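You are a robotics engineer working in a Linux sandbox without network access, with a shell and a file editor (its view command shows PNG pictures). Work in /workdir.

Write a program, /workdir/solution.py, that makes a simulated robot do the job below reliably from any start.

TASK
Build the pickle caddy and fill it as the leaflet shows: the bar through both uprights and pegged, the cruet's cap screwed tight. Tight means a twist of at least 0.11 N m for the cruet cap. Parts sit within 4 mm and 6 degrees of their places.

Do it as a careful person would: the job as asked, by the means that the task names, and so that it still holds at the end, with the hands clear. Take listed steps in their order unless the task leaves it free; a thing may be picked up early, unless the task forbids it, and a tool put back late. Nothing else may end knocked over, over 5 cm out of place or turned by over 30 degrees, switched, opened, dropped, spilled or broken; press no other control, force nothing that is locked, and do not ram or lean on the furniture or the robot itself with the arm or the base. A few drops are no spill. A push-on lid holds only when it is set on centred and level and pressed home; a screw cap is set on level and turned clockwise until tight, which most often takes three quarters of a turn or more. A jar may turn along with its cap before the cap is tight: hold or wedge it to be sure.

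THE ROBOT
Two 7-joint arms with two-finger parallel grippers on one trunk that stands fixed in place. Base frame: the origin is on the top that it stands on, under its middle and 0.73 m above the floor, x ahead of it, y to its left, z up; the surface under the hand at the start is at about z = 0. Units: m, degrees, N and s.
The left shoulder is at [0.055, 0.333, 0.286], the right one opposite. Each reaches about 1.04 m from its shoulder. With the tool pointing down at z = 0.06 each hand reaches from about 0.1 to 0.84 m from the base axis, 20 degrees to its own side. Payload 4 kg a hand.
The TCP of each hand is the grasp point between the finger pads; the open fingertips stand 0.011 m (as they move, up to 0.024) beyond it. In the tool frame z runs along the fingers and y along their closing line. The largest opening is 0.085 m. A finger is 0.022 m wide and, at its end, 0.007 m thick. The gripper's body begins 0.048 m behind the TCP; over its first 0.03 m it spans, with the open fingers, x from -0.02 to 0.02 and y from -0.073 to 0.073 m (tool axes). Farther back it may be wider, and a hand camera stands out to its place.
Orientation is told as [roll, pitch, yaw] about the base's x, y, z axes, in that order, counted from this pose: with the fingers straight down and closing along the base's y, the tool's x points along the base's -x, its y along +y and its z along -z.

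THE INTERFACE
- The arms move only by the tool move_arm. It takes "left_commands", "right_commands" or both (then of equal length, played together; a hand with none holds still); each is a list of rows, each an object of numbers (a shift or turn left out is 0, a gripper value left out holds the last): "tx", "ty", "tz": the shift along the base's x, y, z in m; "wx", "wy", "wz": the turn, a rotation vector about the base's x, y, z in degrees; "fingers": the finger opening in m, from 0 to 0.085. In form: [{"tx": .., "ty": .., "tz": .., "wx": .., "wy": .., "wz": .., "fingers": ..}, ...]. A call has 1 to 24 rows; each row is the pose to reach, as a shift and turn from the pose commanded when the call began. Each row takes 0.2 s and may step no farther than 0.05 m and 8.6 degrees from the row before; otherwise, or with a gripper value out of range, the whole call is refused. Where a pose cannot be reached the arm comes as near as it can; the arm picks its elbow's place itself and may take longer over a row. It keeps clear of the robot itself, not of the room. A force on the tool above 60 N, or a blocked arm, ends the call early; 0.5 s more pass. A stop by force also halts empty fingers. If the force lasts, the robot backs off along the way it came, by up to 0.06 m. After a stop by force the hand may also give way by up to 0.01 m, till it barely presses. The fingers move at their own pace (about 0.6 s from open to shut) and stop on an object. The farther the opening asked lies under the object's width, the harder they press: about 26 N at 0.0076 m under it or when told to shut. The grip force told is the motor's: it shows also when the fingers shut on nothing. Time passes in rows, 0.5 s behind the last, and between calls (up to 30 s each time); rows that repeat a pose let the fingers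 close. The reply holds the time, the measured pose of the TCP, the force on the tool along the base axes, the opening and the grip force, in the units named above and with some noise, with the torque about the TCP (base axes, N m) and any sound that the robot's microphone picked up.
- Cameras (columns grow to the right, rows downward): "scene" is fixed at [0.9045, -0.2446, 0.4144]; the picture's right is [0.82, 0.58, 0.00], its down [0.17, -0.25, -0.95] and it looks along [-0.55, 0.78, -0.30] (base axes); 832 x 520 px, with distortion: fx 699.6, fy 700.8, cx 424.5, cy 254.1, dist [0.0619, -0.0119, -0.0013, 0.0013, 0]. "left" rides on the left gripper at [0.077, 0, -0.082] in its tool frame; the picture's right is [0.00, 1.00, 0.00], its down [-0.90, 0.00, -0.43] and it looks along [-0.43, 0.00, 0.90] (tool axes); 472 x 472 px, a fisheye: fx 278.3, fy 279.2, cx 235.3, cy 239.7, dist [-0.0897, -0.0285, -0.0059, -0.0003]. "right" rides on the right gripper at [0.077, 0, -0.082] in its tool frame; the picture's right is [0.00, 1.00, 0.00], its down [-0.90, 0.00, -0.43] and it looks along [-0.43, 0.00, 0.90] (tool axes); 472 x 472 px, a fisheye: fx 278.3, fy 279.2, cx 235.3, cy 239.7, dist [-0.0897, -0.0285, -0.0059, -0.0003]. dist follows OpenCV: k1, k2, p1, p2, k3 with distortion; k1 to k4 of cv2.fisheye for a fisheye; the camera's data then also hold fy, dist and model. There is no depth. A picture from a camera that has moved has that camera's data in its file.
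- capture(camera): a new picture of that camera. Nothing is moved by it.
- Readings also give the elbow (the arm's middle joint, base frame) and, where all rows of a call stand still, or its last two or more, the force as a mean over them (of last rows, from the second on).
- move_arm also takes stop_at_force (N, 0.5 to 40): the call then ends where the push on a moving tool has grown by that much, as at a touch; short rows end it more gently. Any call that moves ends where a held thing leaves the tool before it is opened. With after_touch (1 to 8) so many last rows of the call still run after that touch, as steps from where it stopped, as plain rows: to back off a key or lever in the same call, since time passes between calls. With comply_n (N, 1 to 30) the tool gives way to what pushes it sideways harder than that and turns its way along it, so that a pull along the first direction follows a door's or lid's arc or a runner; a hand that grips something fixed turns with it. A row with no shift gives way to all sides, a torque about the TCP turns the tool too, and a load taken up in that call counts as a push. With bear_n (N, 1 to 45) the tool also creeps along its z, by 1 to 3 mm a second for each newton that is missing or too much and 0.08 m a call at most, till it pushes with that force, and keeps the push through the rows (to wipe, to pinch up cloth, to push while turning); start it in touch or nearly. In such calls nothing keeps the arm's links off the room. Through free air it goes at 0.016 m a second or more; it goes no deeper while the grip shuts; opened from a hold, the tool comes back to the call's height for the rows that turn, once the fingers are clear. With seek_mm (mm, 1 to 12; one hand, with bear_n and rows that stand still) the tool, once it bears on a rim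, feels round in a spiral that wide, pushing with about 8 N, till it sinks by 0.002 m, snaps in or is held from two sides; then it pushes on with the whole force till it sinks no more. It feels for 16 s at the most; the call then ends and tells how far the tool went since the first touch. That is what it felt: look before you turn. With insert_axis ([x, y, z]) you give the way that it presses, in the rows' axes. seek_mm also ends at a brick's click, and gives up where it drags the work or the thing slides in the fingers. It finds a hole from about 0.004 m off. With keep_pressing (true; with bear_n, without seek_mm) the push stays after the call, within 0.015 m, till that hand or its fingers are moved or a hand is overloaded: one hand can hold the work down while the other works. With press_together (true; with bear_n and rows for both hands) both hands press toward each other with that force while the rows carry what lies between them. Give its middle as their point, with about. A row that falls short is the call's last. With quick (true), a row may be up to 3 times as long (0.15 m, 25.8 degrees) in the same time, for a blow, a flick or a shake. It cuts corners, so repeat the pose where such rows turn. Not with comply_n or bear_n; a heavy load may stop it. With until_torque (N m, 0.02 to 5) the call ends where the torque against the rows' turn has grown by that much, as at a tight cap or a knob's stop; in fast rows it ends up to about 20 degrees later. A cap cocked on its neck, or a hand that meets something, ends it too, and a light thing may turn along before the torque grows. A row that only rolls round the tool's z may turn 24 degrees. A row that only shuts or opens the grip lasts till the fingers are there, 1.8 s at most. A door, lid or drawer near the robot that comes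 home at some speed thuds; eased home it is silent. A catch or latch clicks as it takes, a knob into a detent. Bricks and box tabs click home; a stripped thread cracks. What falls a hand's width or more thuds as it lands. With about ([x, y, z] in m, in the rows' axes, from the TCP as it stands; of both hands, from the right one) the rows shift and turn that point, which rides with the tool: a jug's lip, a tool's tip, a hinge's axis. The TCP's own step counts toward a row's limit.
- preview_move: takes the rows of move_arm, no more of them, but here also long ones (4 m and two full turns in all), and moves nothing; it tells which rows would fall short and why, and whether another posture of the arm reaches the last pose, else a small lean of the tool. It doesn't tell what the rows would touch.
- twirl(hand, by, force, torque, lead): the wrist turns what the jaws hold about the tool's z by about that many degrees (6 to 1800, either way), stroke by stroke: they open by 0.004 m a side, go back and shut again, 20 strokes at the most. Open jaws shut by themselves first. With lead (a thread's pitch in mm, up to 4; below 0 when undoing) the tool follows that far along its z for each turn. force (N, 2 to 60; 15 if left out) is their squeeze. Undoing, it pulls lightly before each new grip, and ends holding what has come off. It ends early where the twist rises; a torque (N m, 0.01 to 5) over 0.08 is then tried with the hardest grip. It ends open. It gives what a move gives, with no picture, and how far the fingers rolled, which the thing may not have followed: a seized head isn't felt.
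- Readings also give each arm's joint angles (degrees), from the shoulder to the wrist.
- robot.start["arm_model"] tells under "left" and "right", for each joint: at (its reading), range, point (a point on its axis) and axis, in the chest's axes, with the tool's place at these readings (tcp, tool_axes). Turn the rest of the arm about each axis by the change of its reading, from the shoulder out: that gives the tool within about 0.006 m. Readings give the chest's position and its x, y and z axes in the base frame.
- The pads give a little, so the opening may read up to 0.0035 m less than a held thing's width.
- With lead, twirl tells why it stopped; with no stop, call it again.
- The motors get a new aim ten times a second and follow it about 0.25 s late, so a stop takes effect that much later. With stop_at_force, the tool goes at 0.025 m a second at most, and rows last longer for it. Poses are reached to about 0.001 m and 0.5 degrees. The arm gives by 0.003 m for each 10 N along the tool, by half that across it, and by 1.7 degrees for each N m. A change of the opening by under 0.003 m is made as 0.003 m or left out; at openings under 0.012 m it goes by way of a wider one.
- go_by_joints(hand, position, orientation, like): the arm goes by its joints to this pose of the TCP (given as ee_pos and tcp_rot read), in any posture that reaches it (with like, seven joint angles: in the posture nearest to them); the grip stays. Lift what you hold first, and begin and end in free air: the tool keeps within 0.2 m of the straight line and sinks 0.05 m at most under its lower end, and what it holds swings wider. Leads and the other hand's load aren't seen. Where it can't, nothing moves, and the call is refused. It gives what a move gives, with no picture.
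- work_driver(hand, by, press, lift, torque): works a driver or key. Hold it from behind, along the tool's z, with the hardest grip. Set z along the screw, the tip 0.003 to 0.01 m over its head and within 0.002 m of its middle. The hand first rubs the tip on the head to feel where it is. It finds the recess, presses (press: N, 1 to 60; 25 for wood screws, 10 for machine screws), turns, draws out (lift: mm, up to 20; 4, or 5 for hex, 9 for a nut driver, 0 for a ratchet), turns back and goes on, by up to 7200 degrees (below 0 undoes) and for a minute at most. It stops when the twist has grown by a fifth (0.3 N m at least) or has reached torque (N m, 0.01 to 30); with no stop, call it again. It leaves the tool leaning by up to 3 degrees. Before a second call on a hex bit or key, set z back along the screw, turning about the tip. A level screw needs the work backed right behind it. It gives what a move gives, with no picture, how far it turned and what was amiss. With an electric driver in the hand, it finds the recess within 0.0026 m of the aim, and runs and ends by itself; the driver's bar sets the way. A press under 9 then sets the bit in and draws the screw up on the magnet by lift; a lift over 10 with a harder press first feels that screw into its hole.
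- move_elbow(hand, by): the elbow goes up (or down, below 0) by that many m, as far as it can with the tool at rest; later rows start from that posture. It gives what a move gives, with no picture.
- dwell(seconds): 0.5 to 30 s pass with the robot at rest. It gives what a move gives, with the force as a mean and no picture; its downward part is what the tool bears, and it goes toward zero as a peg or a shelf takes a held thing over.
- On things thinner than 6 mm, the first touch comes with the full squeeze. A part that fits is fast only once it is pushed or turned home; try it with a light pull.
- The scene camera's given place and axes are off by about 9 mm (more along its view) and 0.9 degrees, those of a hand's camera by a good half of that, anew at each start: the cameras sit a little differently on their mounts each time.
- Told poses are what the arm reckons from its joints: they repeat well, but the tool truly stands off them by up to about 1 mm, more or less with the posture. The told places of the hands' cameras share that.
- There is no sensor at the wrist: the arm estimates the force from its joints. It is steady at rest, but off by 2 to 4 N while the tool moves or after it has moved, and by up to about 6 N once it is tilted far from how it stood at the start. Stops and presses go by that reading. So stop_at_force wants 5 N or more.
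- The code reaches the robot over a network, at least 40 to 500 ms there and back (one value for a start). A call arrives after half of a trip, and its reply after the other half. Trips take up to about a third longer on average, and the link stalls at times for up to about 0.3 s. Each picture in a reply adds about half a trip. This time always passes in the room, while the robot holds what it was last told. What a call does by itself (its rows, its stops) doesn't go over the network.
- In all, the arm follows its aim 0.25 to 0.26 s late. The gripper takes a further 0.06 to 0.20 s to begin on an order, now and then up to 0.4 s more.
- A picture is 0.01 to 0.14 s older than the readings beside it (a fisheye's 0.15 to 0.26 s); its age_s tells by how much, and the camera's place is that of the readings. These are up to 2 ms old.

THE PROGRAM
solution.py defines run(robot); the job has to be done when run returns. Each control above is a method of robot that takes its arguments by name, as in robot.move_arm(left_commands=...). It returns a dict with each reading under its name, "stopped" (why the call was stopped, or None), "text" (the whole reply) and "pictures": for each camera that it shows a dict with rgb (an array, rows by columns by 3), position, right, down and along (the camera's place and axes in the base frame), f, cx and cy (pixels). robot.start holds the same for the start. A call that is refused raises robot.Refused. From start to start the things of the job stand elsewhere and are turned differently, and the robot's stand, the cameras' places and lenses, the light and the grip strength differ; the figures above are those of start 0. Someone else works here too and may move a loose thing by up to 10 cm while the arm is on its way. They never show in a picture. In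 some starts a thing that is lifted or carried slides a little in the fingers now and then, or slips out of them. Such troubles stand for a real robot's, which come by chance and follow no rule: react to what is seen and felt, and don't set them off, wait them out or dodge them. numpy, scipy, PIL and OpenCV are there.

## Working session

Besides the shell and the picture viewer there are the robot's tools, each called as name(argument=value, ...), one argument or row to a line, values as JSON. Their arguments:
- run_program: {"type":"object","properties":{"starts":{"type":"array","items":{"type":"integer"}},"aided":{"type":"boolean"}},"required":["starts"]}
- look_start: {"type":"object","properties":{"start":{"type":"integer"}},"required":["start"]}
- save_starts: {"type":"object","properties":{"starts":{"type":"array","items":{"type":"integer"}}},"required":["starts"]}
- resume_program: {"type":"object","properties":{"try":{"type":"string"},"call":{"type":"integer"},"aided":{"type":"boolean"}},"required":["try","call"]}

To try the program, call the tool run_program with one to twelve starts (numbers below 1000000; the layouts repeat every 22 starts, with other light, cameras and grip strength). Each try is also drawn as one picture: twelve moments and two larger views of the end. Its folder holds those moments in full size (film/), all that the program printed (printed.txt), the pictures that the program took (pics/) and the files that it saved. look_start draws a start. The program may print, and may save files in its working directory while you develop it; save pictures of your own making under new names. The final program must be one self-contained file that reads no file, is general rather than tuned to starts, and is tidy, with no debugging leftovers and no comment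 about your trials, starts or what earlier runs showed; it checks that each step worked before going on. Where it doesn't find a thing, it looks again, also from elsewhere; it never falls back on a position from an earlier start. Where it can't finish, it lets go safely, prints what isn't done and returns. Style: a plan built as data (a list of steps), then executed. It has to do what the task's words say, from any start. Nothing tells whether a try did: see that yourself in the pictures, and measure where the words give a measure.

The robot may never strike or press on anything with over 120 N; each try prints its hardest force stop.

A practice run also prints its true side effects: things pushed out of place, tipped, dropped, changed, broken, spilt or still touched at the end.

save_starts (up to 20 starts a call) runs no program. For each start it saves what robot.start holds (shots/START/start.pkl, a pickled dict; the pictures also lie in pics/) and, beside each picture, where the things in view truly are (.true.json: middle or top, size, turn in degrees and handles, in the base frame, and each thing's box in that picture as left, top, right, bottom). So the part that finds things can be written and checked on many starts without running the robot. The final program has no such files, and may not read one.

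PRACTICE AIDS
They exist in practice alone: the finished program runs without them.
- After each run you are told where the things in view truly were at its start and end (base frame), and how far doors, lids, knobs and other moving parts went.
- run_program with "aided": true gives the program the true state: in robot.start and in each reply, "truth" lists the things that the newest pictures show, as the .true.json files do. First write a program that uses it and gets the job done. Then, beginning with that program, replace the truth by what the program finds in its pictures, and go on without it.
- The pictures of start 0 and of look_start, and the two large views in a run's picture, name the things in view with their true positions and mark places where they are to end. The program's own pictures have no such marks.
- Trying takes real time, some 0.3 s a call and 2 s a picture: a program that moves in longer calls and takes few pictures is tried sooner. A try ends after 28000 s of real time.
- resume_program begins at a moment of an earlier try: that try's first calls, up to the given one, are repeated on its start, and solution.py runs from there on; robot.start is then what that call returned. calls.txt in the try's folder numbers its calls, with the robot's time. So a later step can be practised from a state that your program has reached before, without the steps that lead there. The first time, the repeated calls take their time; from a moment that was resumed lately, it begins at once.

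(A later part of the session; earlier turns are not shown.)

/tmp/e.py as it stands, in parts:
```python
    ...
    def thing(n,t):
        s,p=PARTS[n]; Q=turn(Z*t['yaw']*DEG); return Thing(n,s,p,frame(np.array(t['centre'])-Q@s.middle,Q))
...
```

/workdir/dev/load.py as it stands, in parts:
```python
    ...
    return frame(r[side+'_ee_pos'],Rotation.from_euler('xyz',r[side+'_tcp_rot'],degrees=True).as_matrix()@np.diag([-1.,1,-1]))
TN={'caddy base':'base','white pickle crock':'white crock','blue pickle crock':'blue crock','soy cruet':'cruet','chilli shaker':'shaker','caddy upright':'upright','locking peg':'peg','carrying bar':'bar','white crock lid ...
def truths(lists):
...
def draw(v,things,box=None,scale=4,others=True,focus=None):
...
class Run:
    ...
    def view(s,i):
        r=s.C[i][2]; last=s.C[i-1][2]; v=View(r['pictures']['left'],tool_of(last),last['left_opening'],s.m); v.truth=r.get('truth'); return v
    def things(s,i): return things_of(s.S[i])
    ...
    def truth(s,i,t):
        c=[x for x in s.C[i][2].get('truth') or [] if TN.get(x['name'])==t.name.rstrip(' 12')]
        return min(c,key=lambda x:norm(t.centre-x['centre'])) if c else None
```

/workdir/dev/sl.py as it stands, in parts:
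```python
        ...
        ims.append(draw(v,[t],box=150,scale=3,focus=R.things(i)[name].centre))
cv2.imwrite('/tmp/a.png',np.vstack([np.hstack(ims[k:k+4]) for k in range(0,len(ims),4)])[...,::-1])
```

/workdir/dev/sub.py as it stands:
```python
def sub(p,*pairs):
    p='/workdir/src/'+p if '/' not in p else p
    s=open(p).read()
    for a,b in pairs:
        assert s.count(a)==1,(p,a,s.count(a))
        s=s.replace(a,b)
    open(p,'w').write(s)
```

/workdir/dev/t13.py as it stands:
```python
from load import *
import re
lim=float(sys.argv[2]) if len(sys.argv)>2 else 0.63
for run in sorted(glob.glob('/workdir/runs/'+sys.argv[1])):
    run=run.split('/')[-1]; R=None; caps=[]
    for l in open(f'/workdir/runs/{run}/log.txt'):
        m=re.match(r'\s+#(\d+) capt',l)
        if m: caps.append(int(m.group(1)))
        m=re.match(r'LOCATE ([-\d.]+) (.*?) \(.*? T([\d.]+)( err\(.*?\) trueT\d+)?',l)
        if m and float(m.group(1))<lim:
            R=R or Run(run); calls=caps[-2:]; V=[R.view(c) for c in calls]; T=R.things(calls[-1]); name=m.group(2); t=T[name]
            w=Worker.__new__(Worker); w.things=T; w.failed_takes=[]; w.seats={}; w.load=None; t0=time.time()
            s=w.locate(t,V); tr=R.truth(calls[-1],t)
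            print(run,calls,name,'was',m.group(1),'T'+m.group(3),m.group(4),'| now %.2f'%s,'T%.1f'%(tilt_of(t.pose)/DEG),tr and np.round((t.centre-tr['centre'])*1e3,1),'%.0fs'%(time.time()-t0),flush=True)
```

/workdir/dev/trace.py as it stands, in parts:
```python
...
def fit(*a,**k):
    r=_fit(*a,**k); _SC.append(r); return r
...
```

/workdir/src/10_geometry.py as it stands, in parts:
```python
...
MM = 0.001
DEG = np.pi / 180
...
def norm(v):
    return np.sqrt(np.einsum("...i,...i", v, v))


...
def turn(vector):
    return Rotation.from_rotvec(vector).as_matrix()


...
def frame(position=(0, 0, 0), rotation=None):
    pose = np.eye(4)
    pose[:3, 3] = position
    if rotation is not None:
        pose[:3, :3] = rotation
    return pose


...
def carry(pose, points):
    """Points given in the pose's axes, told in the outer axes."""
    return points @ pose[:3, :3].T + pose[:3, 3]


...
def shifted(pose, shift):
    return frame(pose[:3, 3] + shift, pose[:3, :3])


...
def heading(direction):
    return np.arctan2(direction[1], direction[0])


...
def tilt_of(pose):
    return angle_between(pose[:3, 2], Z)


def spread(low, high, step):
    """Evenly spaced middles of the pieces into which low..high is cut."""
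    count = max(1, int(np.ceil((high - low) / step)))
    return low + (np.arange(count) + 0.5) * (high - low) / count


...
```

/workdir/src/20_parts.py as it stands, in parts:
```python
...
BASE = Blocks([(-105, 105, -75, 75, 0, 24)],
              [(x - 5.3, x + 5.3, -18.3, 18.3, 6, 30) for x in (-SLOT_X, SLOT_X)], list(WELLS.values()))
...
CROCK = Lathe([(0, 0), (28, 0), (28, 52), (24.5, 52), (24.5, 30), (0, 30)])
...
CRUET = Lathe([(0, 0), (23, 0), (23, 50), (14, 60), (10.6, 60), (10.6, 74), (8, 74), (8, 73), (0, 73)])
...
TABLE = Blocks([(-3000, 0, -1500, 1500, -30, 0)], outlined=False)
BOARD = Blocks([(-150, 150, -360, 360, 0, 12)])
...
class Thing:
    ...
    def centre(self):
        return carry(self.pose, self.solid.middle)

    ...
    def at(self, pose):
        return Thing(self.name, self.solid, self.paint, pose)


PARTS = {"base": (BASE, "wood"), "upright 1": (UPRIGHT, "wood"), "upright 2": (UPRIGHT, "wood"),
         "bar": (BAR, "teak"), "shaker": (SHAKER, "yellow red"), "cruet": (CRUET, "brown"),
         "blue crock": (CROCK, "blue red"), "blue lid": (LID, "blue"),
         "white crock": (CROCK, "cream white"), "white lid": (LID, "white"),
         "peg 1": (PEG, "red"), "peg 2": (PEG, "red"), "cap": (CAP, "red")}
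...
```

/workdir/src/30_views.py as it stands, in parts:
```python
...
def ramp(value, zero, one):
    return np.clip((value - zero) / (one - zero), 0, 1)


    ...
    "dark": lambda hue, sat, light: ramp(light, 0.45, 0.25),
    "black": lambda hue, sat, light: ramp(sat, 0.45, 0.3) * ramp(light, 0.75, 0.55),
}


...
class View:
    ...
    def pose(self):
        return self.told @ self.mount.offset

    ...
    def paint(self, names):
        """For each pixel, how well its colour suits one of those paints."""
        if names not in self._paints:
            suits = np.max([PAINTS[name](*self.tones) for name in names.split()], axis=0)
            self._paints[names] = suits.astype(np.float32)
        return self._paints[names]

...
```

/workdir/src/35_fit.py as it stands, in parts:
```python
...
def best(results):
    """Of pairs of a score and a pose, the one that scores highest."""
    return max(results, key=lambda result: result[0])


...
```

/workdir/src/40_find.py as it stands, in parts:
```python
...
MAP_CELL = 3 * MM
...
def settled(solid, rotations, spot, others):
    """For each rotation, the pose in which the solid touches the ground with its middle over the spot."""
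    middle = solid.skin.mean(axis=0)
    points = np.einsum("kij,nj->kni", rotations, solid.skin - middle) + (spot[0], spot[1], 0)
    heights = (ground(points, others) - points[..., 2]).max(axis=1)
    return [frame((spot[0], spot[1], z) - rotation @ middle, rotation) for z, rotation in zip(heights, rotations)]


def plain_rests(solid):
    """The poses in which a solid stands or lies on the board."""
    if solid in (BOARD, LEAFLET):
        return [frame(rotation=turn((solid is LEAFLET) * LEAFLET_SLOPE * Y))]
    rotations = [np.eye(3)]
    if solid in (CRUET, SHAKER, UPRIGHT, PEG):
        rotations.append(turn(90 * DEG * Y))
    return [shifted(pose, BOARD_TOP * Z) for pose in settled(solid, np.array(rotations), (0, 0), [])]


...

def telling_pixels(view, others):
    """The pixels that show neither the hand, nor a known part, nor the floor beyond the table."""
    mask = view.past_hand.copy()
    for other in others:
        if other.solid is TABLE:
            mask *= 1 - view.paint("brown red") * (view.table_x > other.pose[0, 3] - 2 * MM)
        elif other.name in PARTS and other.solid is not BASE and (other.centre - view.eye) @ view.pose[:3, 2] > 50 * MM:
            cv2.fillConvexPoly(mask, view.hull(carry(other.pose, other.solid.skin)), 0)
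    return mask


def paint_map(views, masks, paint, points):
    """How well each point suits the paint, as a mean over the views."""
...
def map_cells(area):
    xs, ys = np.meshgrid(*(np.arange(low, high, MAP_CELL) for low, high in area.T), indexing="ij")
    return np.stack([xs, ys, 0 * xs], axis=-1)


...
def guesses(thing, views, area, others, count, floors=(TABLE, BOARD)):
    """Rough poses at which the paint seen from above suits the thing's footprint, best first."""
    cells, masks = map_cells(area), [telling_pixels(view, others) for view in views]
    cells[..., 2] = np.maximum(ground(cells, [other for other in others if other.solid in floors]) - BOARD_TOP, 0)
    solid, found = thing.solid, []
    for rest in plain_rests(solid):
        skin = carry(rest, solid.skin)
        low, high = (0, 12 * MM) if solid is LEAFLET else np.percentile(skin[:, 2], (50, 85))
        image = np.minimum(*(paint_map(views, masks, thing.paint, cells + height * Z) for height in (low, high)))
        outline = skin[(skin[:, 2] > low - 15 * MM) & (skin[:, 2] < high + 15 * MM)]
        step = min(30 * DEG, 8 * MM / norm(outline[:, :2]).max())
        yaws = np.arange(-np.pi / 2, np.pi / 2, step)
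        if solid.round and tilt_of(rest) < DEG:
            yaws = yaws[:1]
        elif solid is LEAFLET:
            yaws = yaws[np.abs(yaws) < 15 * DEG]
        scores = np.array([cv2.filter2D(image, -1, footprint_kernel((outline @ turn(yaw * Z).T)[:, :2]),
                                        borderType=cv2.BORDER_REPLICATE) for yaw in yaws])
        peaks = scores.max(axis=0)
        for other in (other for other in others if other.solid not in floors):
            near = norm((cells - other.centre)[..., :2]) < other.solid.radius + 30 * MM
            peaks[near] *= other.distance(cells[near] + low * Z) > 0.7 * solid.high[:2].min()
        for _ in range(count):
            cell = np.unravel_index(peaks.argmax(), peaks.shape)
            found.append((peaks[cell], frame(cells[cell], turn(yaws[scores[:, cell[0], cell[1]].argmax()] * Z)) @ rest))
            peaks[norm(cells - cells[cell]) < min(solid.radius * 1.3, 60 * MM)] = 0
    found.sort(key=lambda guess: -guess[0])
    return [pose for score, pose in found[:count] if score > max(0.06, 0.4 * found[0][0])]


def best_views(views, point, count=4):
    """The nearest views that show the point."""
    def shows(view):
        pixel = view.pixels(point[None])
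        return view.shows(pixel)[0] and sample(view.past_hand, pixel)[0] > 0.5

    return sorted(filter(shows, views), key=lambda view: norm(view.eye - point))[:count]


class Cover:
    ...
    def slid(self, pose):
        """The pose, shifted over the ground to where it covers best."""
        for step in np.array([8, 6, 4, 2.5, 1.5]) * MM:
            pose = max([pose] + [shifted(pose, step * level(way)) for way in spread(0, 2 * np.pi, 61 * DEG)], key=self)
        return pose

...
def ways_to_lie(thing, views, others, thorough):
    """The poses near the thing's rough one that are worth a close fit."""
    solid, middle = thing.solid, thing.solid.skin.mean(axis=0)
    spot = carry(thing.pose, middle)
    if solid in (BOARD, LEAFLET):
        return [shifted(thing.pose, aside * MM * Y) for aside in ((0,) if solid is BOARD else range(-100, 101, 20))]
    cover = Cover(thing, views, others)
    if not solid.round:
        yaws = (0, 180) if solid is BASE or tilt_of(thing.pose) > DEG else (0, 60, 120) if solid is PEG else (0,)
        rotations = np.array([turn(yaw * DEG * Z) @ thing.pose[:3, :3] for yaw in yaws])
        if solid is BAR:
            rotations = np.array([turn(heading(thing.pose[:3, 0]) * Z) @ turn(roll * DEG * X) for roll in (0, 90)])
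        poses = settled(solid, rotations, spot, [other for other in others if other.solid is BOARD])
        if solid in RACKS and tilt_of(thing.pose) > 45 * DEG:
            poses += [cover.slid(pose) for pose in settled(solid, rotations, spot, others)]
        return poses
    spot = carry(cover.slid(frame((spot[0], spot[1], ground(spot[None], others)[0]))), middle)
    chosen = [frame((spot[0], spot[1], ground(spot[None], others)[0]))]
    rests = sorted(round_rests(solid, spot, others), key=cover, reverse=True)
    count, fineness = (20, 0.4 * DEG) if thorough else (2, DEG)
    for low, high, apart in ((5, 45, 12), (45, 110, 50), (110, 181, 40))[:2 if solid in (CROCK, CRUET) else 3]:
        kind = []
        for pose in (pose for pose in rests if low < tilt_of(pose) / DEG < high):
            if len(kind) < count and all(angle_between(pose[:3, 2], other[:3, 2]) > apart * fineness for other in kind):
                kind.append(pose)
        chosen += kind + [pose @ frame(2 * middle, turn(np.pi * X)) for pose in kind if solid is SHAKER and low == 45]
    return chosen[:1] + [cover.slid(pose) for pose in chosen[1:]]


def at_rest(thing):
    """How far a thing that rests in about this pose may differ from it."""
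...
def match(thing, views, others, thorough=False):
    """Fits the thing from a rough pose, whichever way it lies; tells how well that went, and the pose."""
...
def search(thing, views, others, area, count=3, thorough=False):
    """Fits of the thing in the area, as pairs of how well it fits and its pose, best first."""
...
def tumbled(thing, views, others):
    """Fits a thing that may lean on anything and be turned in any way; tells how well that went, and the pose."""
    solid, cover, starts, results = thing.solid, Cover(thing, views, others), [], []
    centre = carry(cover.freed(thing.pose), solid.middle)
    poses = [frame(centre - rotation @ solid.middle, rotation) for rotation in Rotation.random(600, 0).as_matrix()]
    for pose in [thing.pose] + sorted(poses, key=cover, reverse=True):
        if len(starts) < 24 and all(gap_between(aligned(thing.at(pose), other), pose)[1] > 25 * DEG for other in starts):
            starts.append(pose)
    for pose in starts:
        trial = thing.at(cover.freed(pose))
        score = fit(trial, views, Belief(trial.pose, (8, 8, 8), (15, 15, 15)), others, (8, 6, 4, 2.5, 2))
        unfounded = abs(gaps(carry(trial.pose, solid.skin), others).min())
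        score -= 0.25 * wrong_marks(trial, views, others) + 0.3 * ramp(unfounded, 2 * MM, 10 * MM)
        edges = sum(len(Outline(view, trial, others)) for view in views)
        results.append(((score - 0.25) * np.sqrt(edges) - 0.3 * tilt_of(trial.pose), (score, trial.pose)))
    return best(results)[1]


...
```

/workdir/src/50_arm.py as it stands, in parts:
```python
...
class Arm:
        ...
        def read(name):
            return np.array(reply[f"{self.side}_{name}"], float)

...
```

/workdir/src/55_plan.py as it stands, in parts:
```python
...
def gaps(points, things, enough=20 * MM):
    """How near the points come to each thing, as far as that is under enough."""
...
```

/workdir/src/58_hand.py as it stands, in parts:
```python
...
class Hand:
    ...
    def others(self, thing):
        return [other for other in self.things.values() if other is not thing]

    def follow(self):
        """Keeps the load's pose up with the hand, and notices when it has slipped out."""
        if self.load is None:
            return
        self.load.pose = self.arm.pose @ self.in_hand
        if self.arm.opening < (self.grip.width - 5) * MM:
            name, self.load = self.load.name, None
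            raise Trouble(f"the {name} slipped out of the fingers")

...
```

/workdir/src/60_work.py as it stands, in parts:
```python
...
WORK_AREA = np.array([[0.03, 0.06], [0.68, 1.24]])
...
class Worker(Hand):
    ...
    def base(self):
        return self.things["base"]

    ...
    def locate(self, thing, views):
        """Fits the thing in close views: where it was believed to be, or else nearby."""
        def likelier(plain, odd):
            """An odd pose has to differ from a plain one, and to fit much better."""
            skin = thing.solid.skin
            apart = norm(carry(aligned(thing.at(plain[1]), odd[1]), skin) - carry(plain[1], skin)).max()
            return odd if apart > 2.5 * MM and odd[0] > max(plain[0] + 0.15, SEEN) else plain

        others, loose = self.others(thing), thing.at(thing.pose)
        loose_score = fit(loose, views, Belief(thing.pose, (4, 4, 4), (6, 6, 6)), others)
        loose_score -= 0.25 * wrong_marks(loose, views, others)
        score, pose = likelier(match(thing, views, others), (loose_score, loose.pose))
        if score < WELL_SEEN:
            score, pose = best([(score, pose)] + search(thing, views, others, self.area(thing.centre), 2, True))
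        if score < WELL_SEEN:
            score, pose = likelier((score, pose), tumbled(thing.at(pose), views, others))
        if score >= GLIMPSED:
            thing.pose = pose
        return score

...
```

```bash
cd /workdir/dev && export OMP_NUM_THREADS=1 OPENBLAS_NUM_THREADS=1; cat > t15.py <<'E'
from load import *
ims=[]
for run,calls in (('027_start34',(106,109)),('027_start31',(237,240)),('027_start23',(389,392))):
    R=Run(run); V=[R.view(c) for c in calls]; T=R.things(calls[-1]); t=T['white crock']; others=[o for o in T.values() if o is not t]
    tr=R.truth(calls[-1],t); print(run,'truth',np.round(np.array(tr['centre'])*1e3),tr['tilt'],'believed',np.round(t.centre*1e3))
    area=np.clip(t.centre[:2]+[[-.14],[.14]],*np.minimum(WORK_AREA,(T['table'].pose[0,3],9)))
    for fl in ((TABLE,BOARD),(TABLE,BOARD,BASE)):
        for p in guesses(t,V,area,others,2,fl):
            s,q=match(t.at(p),V,others,True); print('   guess',np.round(t.at(p).centre*1e3),round(tilt_of(p)/DEG),'-> %.2f'%s,np.round(t.at(q).centre*1e3),round(tilt_of(q)/DEG))
    s,q=tumbled(t.at(frame(np.array(tr['centre'])-t.solid.middle)),V,others); print('   tumbled from truth %.2f'%s,np.round(t.at(q).centre*1e3),round(tilt_of(q)/DEG))
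    ims.append(np.hstack([x for v in V for x in (v.rgb,np.repeat((v.paint(t.paint)*255).astype(np.uint8)[...,None],3,2))]))
cv2.imwrite('/tmp/a.png',np.vstack(ims)[...,::-1])
E
python3 t15.py
```

```text
027_start34 truth [406. 675.  54.] 37 believed [421. 691. 186.]
   guess [416. 680.  38.] 0 -> 0.26 [414. 678.  62.] 0
   guess [533. 551.  38.] 0 -> 0.45 [536. 532.  31.] 79
   guess [482. 623.  62.] 0 -> 0.24 [486. 623.  62.] 0
   guess [419. 680.  62.] 0 -> 0.43 [416. 677.  62.] 96
   tumbled from truth 0.54 [406. 674.  55.] 132
027_start31 truth [291. 462.  38.] 0 believed [361. 491.  38.]
   guess [458. 510.  38.] 0 -> 0.36 [459. 524.  34.] 89
   guess [464. 582.  38.] 0 -> 0.41 [461. 543.  35.] 83
   guess [458. 510.  38.] 0 -> 0.36 [459. 524.  34.] 89
   guess [464. 573.  38.] 0 -> 0.37 [460. 534.  35.] 83
   tumbled from truth 0.34 [281. 461.  38.] 91
027_start23 truth [378. 623.  72.] 0 believed [390. 646. 104.]
   guess [400. 710.  38.] 0 -> 0.34 [401. 701.  59.] 83
   guess [394. 638.  38.] 0 -> 0.20 [384. 621.  62.] 0
   guess [379. 614.  62.] 0 -> 0.33 [378. 617.  62.] 0
   guess [400. 695.  62.] 0 -> 0.36 [401. 701.  59.] 83
   tumbled from truth 0.12 [383. 623.  78.] 17
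```

View /tmp/a.png

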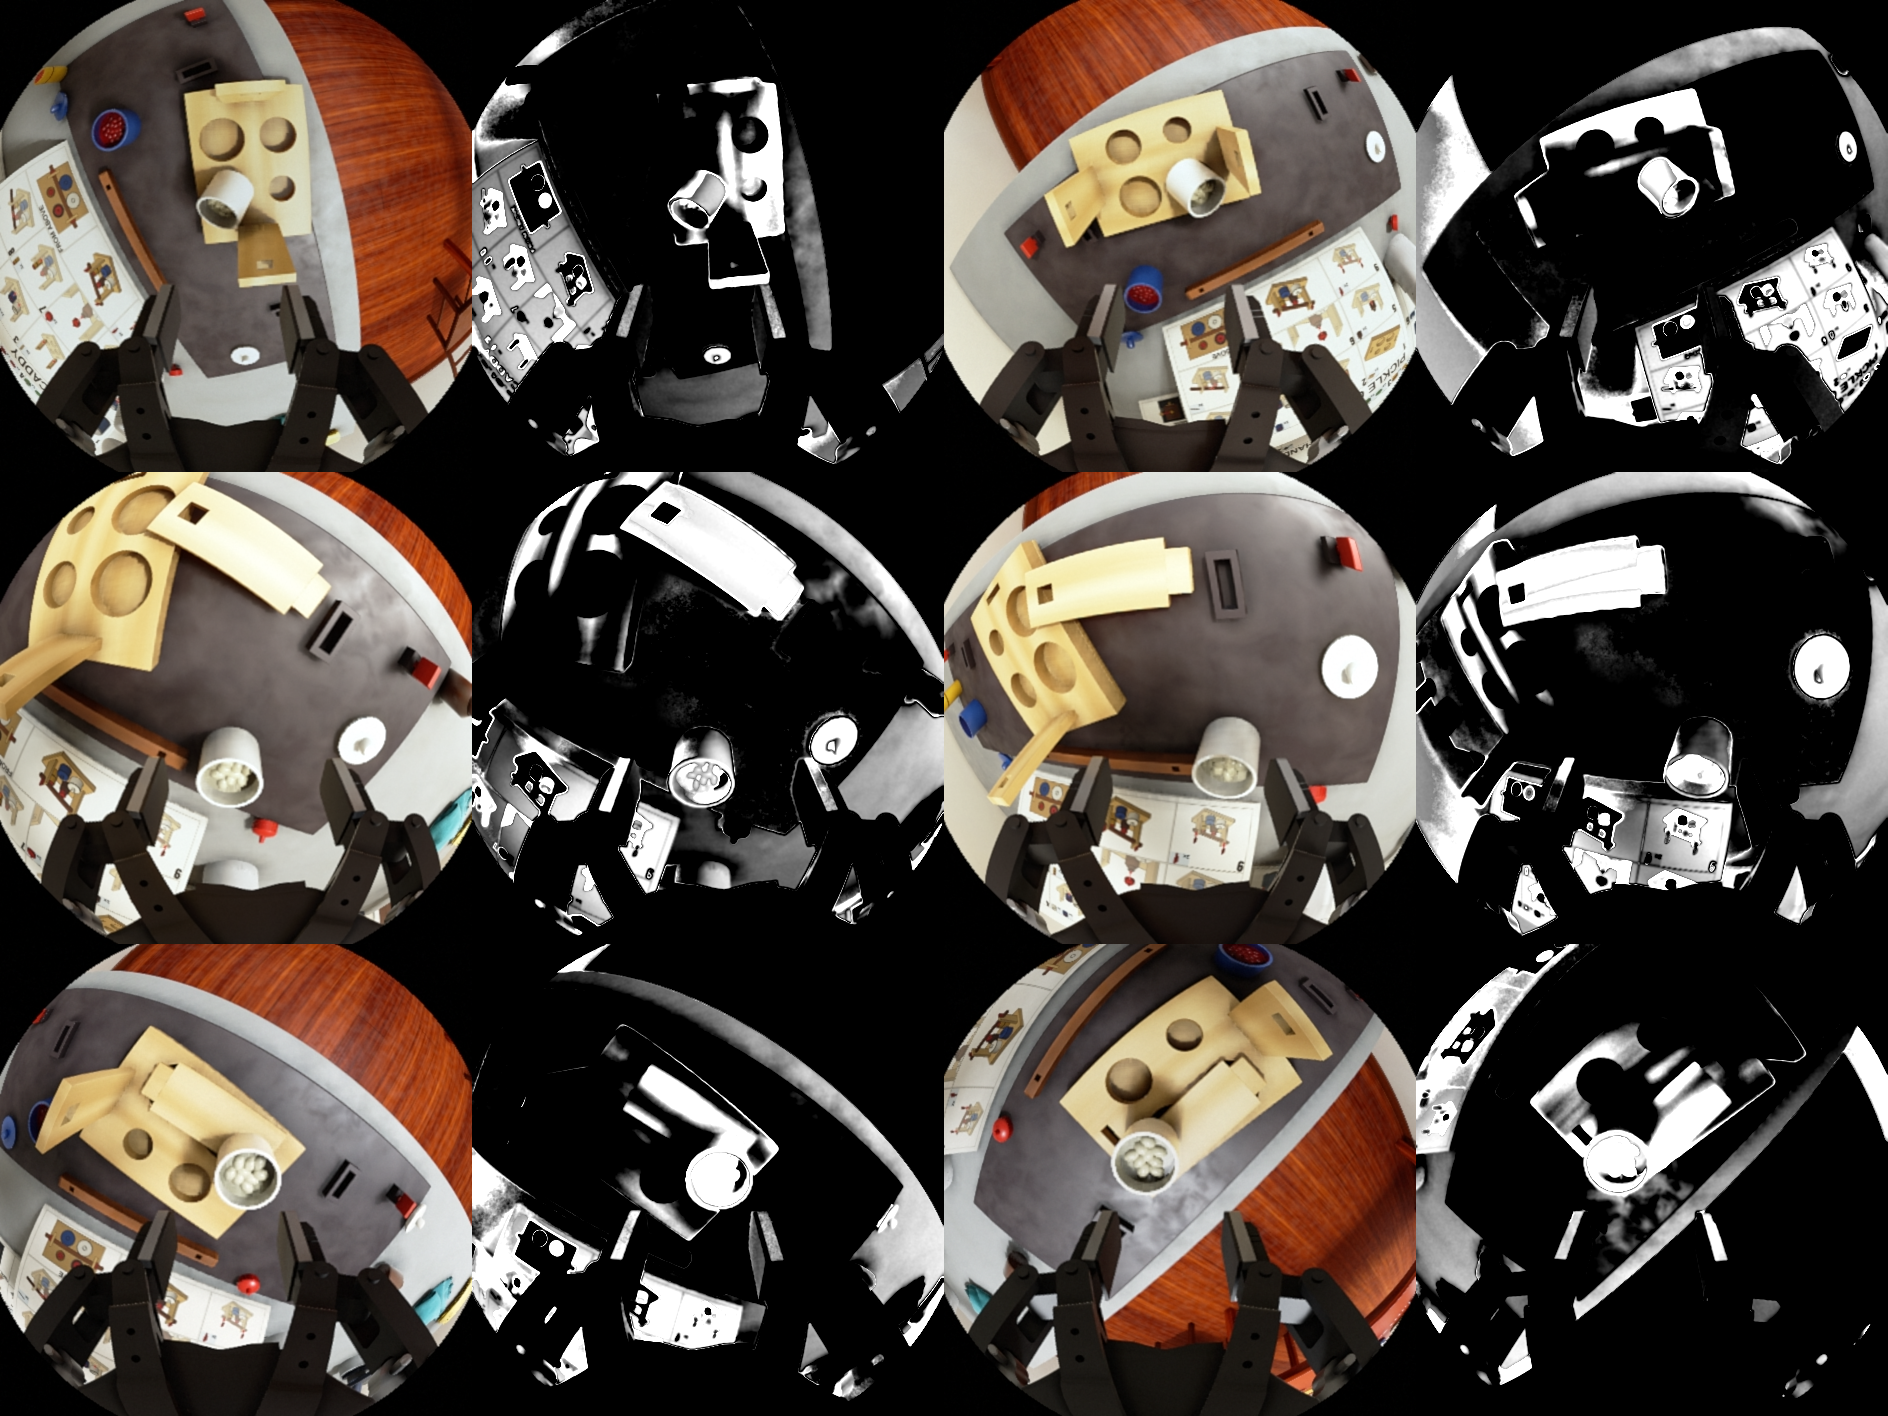

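```bash
cd /workdir/dev && export OMP_NUM_THREADS=1 OPENBLAS_NUM_THREADS=1; python3 - <<'E'
from sub import sub
sub('40_find.py',
("def plain_rests(solid):",'''def landed(thing, others):
    """The pose in which the thing ends if it falls straight down."""
    pose, fall = thing.pose, -2 * MM * Z
    while pose[2, 3] > 0 and gaps(carry(pose, thing.solid.skin) + fall, others).min() > -1.5 * MM:
        pose = shifted(pose, fall)
    return pose


def propped(solid, rotation, spot, others):
    """The lowest pose of a flat solid over the spot, where it may lean on an edge."""
    leans = np.array(list(itertools.product(np.arange(-16, 17, 2), np.arange(-16, 17, 2), [0])))
    poses = settled(solid, Rotation.from_rotvec(leans * DEG).as_matrix() @ rotation, spot, others)
    return min(poses, key=lambda pose: carry(pose, solid.skin.mean(axis=0))[2])


def plain_rests(solid):'''),
("""            poses += [cover.slid(pose) for pose in settled(solid, rotations, spot, others)]
""","""            poses += [cover.slid(propped(solid, rotation, spot, others)) for rotation in rotations]
"""),
("""    for pose in [thing.pose] + sorted(poses, key=cover, reverse=True):
""","""    poses = [pose for pose in poses if solid not in (CROCK, CRUET) or tilt_of(pose) < 100 * DEG]
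    for pose in [thing.pose] + sorted(poses, key=cover, reverse=True):
"""))
sub('58_hand.py',
("""            name, self.load = self.load.name, None
""","""            self.load.pose = landed(self.load, self.others(self.load))
            name, self.load = self.load.name, None
"""))
sub('60_work.py',
("""            score, pose = best([(score, pose)] + search(thing, views, others, self.area(thing.centre), 2, True))
""","""            results = [(score, pose)] + search(thing, views, others, self.area(thing.centre), 2, True)
            score, pose = max(results, key=lambda result: result[0] - 0.7 * norm(thing.at(result[1]).centre - thing.centre))
"""))
s=open('t13.py').read()
s=s.replace("t0=time.time()\n","t0=time.time(); t.pose=landed(t,w.others(t))\n").replace("if m and float(m.group(1))<lim:","if m and float(m.group(1))<lim and seen.get((run,m.group(2)),0)<2:\n            seen[run,m.group(2)]=seen.get((run,m.group(2)),0)+1").replace("for run in sorted","seen={}\nfor run in sorted")
open('t13.py','w').write(s)
E
(timeout 570 python3 t13.py '027_start3[0-4]' 0.6 > /tmp/o1 2>&1 &  (timeout 280 python3 t13.py '027_start2*' 0.6;  timeout 280 python3 t13.py '027_start3[56]' 0.6) > /tmp/o2 2>&1; wait); cat /tmp/o1 /tmp/o2 | cut -c5-170
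```

```text
start30 [269, 272] blue crock was 0.54 T0.0  err(-0.4 1.3 0.0) trueT0 | now 0.54 T0.0 [-0.4  1.3  0. ] 5s
start30 [275, 278] blue crock was 0.57 T0.0  err(-0.6 1.1 -0.0) trueT0 | now 0.57 T0.0 [-0.6  1.1 -0. ] 11s
start30 [490, 493] shaker was 0.56 T0.0  err(-0.4 0.6 0.0) trueT0 | now 0.56 T0.0 [-0.4  0.6  0. ] 10s
start31 [84, 87] upright 2 was 0.14 T0.4  err(3.0 -51.2 112.3) trueT80 | now 0.45 T169.6 [10.1  6.1 57.9] 4s
start31 [90, 93] upright 2 was 0.13 T0.4  err(3.0 -51.2 112.3) trueT80 | now 0.09 T0.4 [  3.  -51.2  54.3] 6s
start31 [237, 240] white crock was 0.41 T83.1  err(170.3 81.2 -2.5) trueT0 | now 0.41 T83.1 [170.3  81.2  -2.5] 9s
start31 [243, 246] white crock was 0.44 T99.6  err(169.6 72.4 -7.8) trueT0 | now 0.44 T99.6 [169.6  72.4  -7.8] 8s
start31 [774, 777] cruet was 0.58 T1.3  err(0.8 -0.1 1.4) trueT0 | now 0.58 T1.3 [ 0.8 -0.1  1.4] 12s
start31 [819, 822] cap was 0.52 T174.8  err(-0.4 1.1 -16.4) trueT11 | now 0.52 T174.8 [ -0.4   1.1 -16.4] 8s
start31 [831, 834] cap was 0.52 T172.5  err(-1.2 0.7 -16.0) trueT11 | now 0.52 T172.5 [ -1.2   0.7 -16. ] 4s
start32 [450, 453] cruet was 0.58 T0.0  err(-0.3 -0.6 0.0) trueT0 | now 0.58 T0.0 [-0.3 -0.6  0. ] 8s
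start32 [939, 942] white lid was 0.59 T146.0  err(-8621.0 3652.4 60793.2) trueT177 | now 0.59 T146.0 [-8621.   3652.4 60793.2] 11s
start32 [1056, 1059] peg 2 was 0.51 T0.0  err(0.6 -9.1 -2.0) trueT90 | now 0.61 T90.0 [ 0.4  0.8 -0.5] 2s
start32 [1062, 1065] peg 2 was 0.21 T0.0  err(-1.3 -11.0 -2.0) trueT90 | now 0.70 T90.1 [ 0.   0.3 -0.5] 1s
start33 [247, 250] blue lid was 0.16 T0.6  err(-0.7 -0.0 28.1) trueT0 | now 0.81 T1.6 [-0.3 -0.7  1. ] 0s
start33 [253, 256] blue lid was 0.13 T0.6  err(-0.7 -0.0 28.1) trueT0 | now 0.82 T2.4 [-0.1 -0.6  1.4] 0s
start34 [106, 109] white crock was 0.45 T79.2  err(130.3 -143.4 -23.4) trueT37 | now 0.43 T95.6 [10.   1.8  8.1] 9s
start34 [112, 115] white crock was 0.40 T94.4  err(142.6 -198.1 -26.4) trueT37 | now 0.40 T94.4 [ 142.6 -198.1  -26.4] 9s
start34 [769, 772] peg 2 was 0.16 T0.3  err(1.1 -0.3 44.1) trueT0 | now 0.71 T0.6 [ 1.  -0.6  0.5] 0s
start34 [775, 778] peg 2 was 0.17 T0.3  err(1.1 -0.3 44.1) trueT0 | now 0.70 T0.7 [ 1.  -0.2  1.1] 0s
start23 [54, 57] upright 1 was 0.17 T0.1  err(-17.0 28.1 112.1) trueT90 | now 0.29 T90.0 [-23.4  90.5 -24. ] 5s
start23 [60, 63] upright 1 was 0.20 T0.1  err(-17.0 28.1 112.1) trueT90 | now 0.33 T90.0 [-24.9  90.8 -24. ] 7s
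start23 [389, 392] white crock was 0.34 T82.5  err(23.1 77.5 -12.9) trueT0 | now 0.36 T83.2 [ 23.1  77.7 -13. ] 8s
start23 [395, 398] white crock was 0.32 T92.3  err(22.4 81.2 -11.8) trueT0 | now 0.32 T92.3 [ 22.4  81.2 -11.8] 7s
start23 [685, 688] cruet was 0.58 T90.0  err(-0.6 -1.0 -0.1) trueT90 | now 0.58 T90.0 [-0.6 -1.  -0.1] 7s
start23 [702, 705] cruet was 0.29 T90.0  err(291.3 305.6 -0.0) trueT90 | now 0.29 T90.0 [291.3 305.6  -0. ] 8s
start27 [86, 89] upright 2 was 0.15 T0.3  err(75.5 61.9 -6.0) trueT0 | now 0.36 T89.9 [ 55.5 116.4 -50. ] 7s
start27 [117, 120] upright 2 was 0.17 T1.5  err(-271.6 245.5 -18.0) trueT0 | now 0.17 T1.5 [-271.6  245.5  -18. ] 10s
start27 [417, 420] cruet was 0.59 T0.0  err(0.2 0.4 0.0) trueT0 | now 0.59 T0.0 [0.2 0.4 0. ] 13s
start27 [478, 481] cap was 0.57 T29.2  err(-1.4 -2.7 -0.3) trueT0 | now 0.85 T1.3 [ 0.8 -0.4 -0.5] 0s
start27 [501, 504] cap was 0.37 T91.7  err(0.3 -7.8 14.8) trueT77 | now 0.37 T91.7 [ 0.3 -7.8 14.8] 3s
start28 [342, 345] shaker was 0.59 T90.0  err(-0.1 -0.0 0.2) trueT90 | now 0.59 T90.0 [-0.1 -0.   0.2] 14s
start28 [494, 497] peg 1 was 0.17 T0.4  err(23.4 -1.1 31.9) trueT122 | now 0.17 T0.4 [ 23.4  -1.1 -12.1] 4s
start28 [500, 503] peg 1 was 0.18 T0.4  err(23.4 -1.1 31.9) trueT122 | now 0.18 T0.4 [ 23.4  -1.1 -12.1] 3s
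start29 [376, 379] cap was 0.52 T74.3  err(6.9 8.9 -4.7) trueT37 | now 0.52 T74.3 [ 6.9  8.9 -4.7] 4s
start29 [392, 395] cap was 0.13 T41.6  err(179.3 -658.7 828.5) trueT133 | now 0.13 T41.6 [ 179.3 -658.7  750.5] 5s
start29 [520, 523] bar was 0.55 T0.0  err(0.1 0.8 -0.0) trueT0 | now 0.55 T0.0 [ 0.1  0.8 -0. ] 8s
start35 [54, 57] upright 1 was 0.17 T0.3  err(1.8 21.9 109.1) trueT90 | now 0.17 T0.3 [ 1.8 21.9 49.1] 6s
start35 [60, 63] upright 1 was 0.18 T0.3  err(1.8 21.9 109.1) trueT90 | now 0.18 T0.3 [ 1.8 21.9 49.1] 5s
start35 [187, 190] white crock was 0.55 T176.5  err(-0.5 -1.0 -0.1) trueT0 | now 0.70 T0.0 [0.4 0.4 0. ] 4s
start35 [441, 444] bar was 0.55 T0.0  err(0.2 0.6 -0.0) trueT0 | now 0.55 T0.0 [ 0.2  0.6 -0. ] 6s
start36 [161, 164] blue crock was 0.54 T0.0  err(0.3 0.3 0.0) trueT0 | now 0.54 T0.0 [0.3 0.3 0. ] 6s
start36 [280, 283] cruet was 0.56 T90.0  err(0.3 -1.3 -0.1) trueT90 | now 0.56 T90.0 [ 0.3 -1.3 -0.1] 4s
start36 [434, 437] bar was 0.59 T0.0  err(-0.4 0.5 -0.0) trueT0 | now 0.59 T0.0 [-0.4  0.5 -0. ] 8s
start36 [440, 443] bar was 0.58 T0.0  err(-0.5 0.4 -0.0) trueT0 | now 0.58 T0.0 [-0.5  0.4 -0. ] 10s
start36 [540, 543] peg 1 was 0.56 T90.0  err(1.2 0.6 3.5) trueT110 | now 0.67 T106.5 [1.5 0.4 0.7] 1s
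start36 [546, 549] peg 1 was 0.58 T108.1  err(0.9 0.5 1.1) trueT110 | now 0.54 T107.1 [ 0.5  0.8 -0.4] 2s
```

```bash
cd /workdir/dev && export OMP_NUM_THREADS=1 OPENBLAS_NUM_THREADS=1; python3 - <<'E'
from sub import sub
sub('40_find.py',
("def telling_pixels(view, others):","def telling_pixels(view, paint, others):"),
("""        elif other.name in PARTS and other.solid is not BASE and (other.centre - view.eye) @ view.pose[:3, 2] > 50 * MM:
""","""        elif other.solid is BASE and other.paint != paint:
            continue
        elif other.name in PARTS and (other.centre - view.eye) @ view.pose[:3, 2] > 50 * MM:
"""),
("telling_pixels(view, others) for","telling_pixels(view, thing.paint, others) for"))
E
cat > t15.py <<'E'
from load import *
ims=[]
for run,calls,name in (('027_start31',(84,87),'upright 2'),('027_start35',(54,57),'upright 1'),('027_start23',(54,57),'upright 1'),('027_start30',None,None)):
    if not calls: continue
    R=Run(run); V=[R.view(c) for c in calls]; T=R.things(calls[-1]); t=T[name]; others=[o for o in T.values() if o is not t]
    tr=R.truth(calls[-1],t); print(run,'truth',np.round(np.array(tr['centre'])*1e3),tr['tilt'],tr['yaw'],'believed',np.round(t.centre*1e3))
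    area=np.clip(t.centre[:2]+[[-.14],[.14]],*np.minimum(WORK_AREA,(T['table'].pose[0,3],9))); res=[]
    for fl in ((TABLE,BOARD),(TABLE,BOARD,BASE)):
        for p in guesses(t,V,area,others,2,fl):
            s,q=match(t.at(p),V,others,True); print('   guess',np.round(t.at(p).centre*1e3),round(tilt_of(p)/DEG),'-> %.2f'%s,np.round(t.at(q).centre*1e3),round(tilt_of(q)/DEG)); res.append((s,q))
    s,q=best(res)
    ims.append(np.hstack([x for v in V for x in (draw(v,[t.at(q)],scale=1),)]))
cv2.imwrite('/tmp/a.png',np.vstack(ims)[...,::-1])
E
python3 t15.py
```

```text
027_start31 truth [461. 546.  31.] 80 108.0 believed [464. 495. 143.]
   guess [453. 544.  17.] 90 -> 0.42 [459. 548.  17.] 90
   guess [453. 538.  85.] 0 -> 0.09 [454. 538.  85.] 0
   guess [453. 544.  17.] 90 -> 0.42 [459. 548.  17.] 90
   guess [453. 538.  85.] 0 -> 0.09 [454. 538.  85.] 0
027_start35 truth [381. 656.  41.] 90 20.0 believed [383. 678. 150.]
   guess [393. 715.  85.] 0 -> 0.14 [393. 716.  85.] 0
   guess [360. 769.  17.] 90 -> 0.09 [358. 767.  17.] 90
   guess [393. 715.  85.] 0 -> 0.14 [393. 716.  85.] 0
   guess [360. 769.  17.] 90 -> 0.09 [358. 767.  17.] 90
027_start23 truth [399. 671.  41.] 90 -21.0 believed [382. 699. 153.]Traceback (most recent call last):
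  File "/workdir/dev/t15.py", line 11, in <module>
    s,q=best(res)
        ~~~~^^^^^
  File "<string>", line 601, in best
ValueError: max() iterable argument is empty
```

View /tmp/a.png

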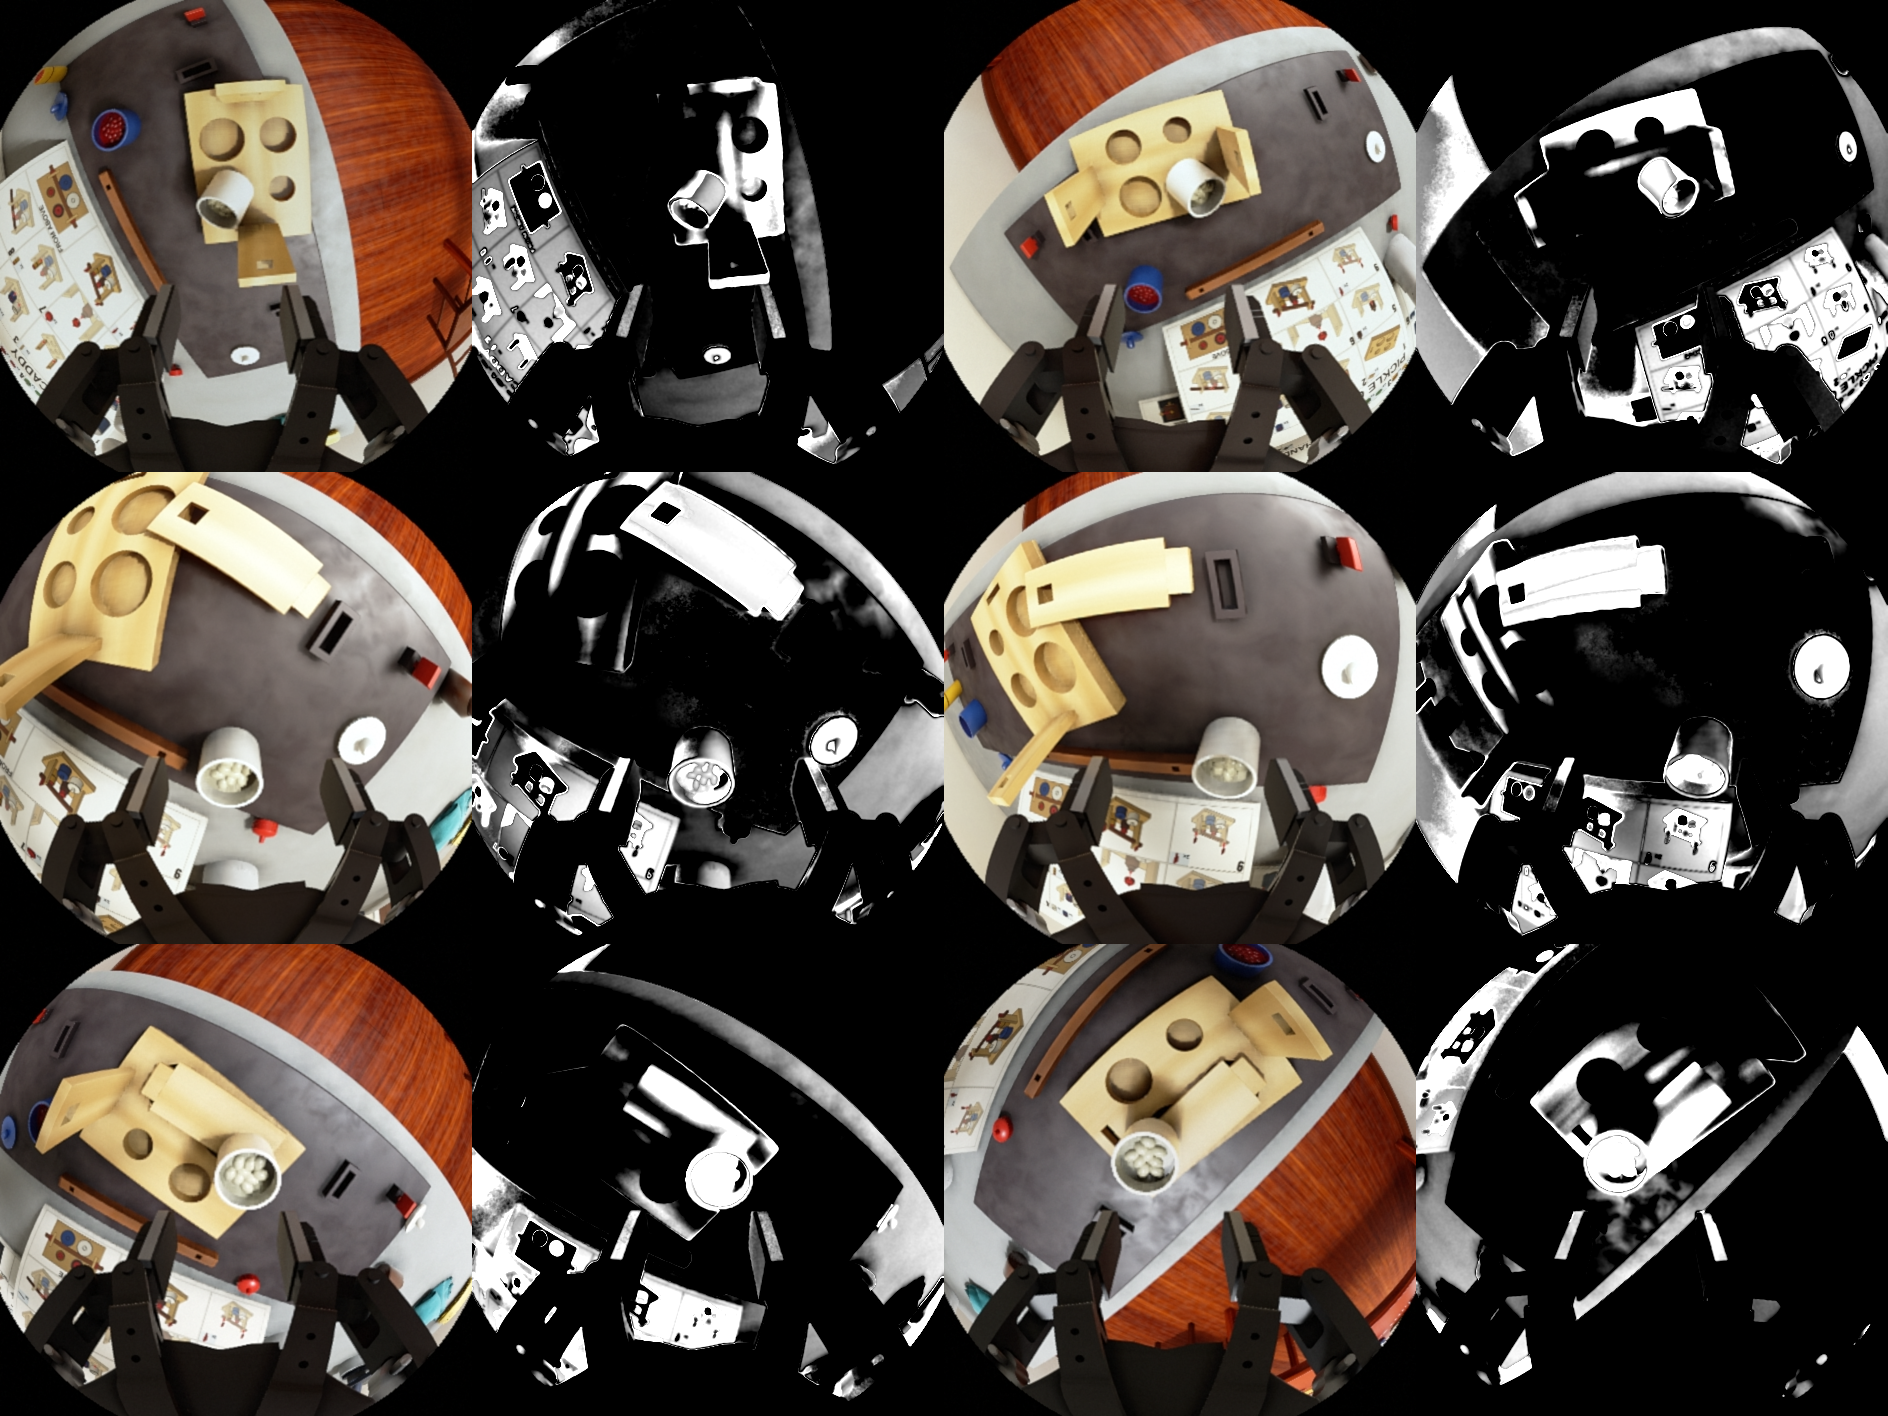

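```bash
cd /workdir/dev && export OMP_NUM_THREADS=1 OPENBLAS_NUM_THREADS=1; python3 - <<'E'
from sub import sub
sub('30_views.py',("""ramp(light, 0.75, 0.55),
""","""ramp(light, 0.75, 0.55),
    "edge": lambda hue, sat, light: ramp(cv2.morphologyEx(light - sat, cv2.MORPH_GRADIENT, np.ones((3, 3))), 0.03, 0.12),
"""))
sub('40_find.py',
("def best_views(",'''def outline_guesses(thing, views, base, count=12):
    """Rough poses on the base at which the edges seen there suit the outline of a flat thing, whatever its paint."""
    rest = shifted(plain_rests(thing.solid)[-1], BASE.high[2] * Z)
    outline = carry(rest, thing.solid.lines[0])
    outline = outline[outline[:, 2] > outline[:, 2].max() - MM]
    cells, half = map_cells(base.centre[:2] + np.array([[-0.12], [0.12]])), int(norm(outline[:, :2]).max() / MAP_CELL) + 1
    image, found = paint_map(views, [view.past_hand for view in views], "edge", cells + outline[0, 2] * Z), []
    for yaw in spread(0, 2 * np.pi, 3 * DEG):
        spots = (outline @ turn(yaw * Z).T)[:, :2] / MAP_CELL
        kernel = np.histogram2d(*spots.T, bins=np.arange(-half - 0.5, half + 1))[0]
        scores = cv2.filter2D(image, -1, kernel - cv2.GaussianBlur(kernel, (0, 0), 2), borderType=cv2.BORDER_CONSTANT)
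        found.append((scores.max(), frame(cells.reshape(-1, 3)[scores.argmax()], turn(yaw * Z)) @ rest))
    return [pose for _, pose in sorted(found, key=lambda guess: -guess[0])[:count]]


def best_views('''))
E
cat > t15.py <<'E'
from load import *
ims=[]
for run,calls,name in (('027_start31',(84,87),'upright 2'),('027_start35',(54,57),'upright 1'),('027_start35',(60,63),'upright 1'),('027_start23',(54,57),'upright 1'),('027_start23',(60,63),'upright 1')):
    R=Run(run); V=[R.view(c) for c in calls]; T=R.things(calls[-1]); t=T[name]; others=[o for o in T.values() if o is not t]
    tr=R.truth(calls[-1],t); print(run,'truth',np.round(np.array(tr['centre'])*1e3),tr['tilt'],tr['yaw'],'believed',np.round(t.centre*1e3))
    res=[]; t0=time.time()
    for p in outline_guesses(t,V,T['base']):
        x=t.at(p); s=fit(x,V,at_rest(x),others); q=x.pose; print('   guess',np.round(t.at(p).centre*1e3),round(heading(p[:3,2])/DEG),'-> %.2f'%s,np.round(t.at(q).centre*1e3),round(tilt_of(q)/DEG)) if len(res)<4 else 0; res.append((s,q))
    s,q=best(res); print('  best %.2f'%s,np.round(t.at(q).centre*1e3),'%.1fs'%(time.time()-t0))
    ims.append(np.hstack([x for v in V for x in (draw(v,[t.at(q)],scale=1),np.repeat((v.paint('edge')*255).astype(np.uint8)[...,None],3,2))]))
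cv2.imwrite('/tmp/a.png',cv2.resize(np.vstack(ims[1::2]),None,fx=.8,fy=.8)[...,::-1])
E
python3 t15.py
```

```text
027_start31 truth [461. 546.  31.] 80 108.0 believed [464. 495. 143.]
   guess [463. 546.  41.] 86 -> 0.48 [463. 545.  41.] 90
   guess [460. 546.  41.] 82 -> 0.48 [463. 545.  41.] 90
   guess [463. 546.  41.] 88 -> 0.48 [463. 545.  41.] 90
   guess [460. 546.  41.] 80 -> 0.48 [463. 545.  41.] 90
  best 0.48 [463. 545.  41.] 2.4s
027_start35 truth [381. 656.  41.] 90 20.0 believed [383. 678. 150.]
   guess [381. 656.  41.] -92 -> 0.69 [381. 656.  41.] 90
   guess [381. 656.  41.] -94 -> 0.69 [381. 656.  41.] 90
   guess [381. 639.  41.] 88 -> 0.51 [380. 638.  41.] 90
   guess [381. 656.  41.] -88 -> 0.69 [381. 656.  41.] 90
  best 0.69 [381. 656.  41.] 2.7s
027_start35 truth [381. 656.  41.] 90 20.0 believed [383. 678. 150.]
   guess [381. 656.  41.] -92 -> 0.69 [381. 656.  41.] 90
   guess [381. 656.  41.] -94 -> 0.69 [381. 656.  41.] 90
   guess [381. 639.  41.] 88 -> 0.50 [381. 638.  41.] 90
   guess [381. 656.  41.] -88 -> 0.69 [381. 656.  41.] 90
  best 0.69 [381. 656.  41.] 1.2s
027_start23 truth [399. 671.  41.] 90 -21.0 believed [382. 699. 153.]
   guess [396. 669.  41.] -92 -> 0.68 [397. 670.  41.] 90
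   guess [397. 652.  41.] 88 -> 0.49 [397. 652.  41.] 90
   guess [396. 672.  41.] -94 -> 0.68 [397. 670.  41.] 90
   guess [396. 669.  41.] -88 -> 0.68 [397. 670.  41.] 90
  best 0.68 [397. 670.  41.] 2.6s
027_start23 truth [399. 671.  41.] 90 -21.0 believed [382. 699. 153.]
   guess [396. 669.  41.] -92 -> 0.67 [397. 671.  41.] 90
   guess [397. 652.  41.] 88 -> 0.49 [397. 652.  41.] 90
   guess [396. 672.  41.] -94 -> 0.66 [397. 671.  41.] 90
   guess [396. 669.  41.] -88 -> 0.67 [397. 671.  41.] 90
  best 0.67 [397. 671.  41.] 2.2s
```

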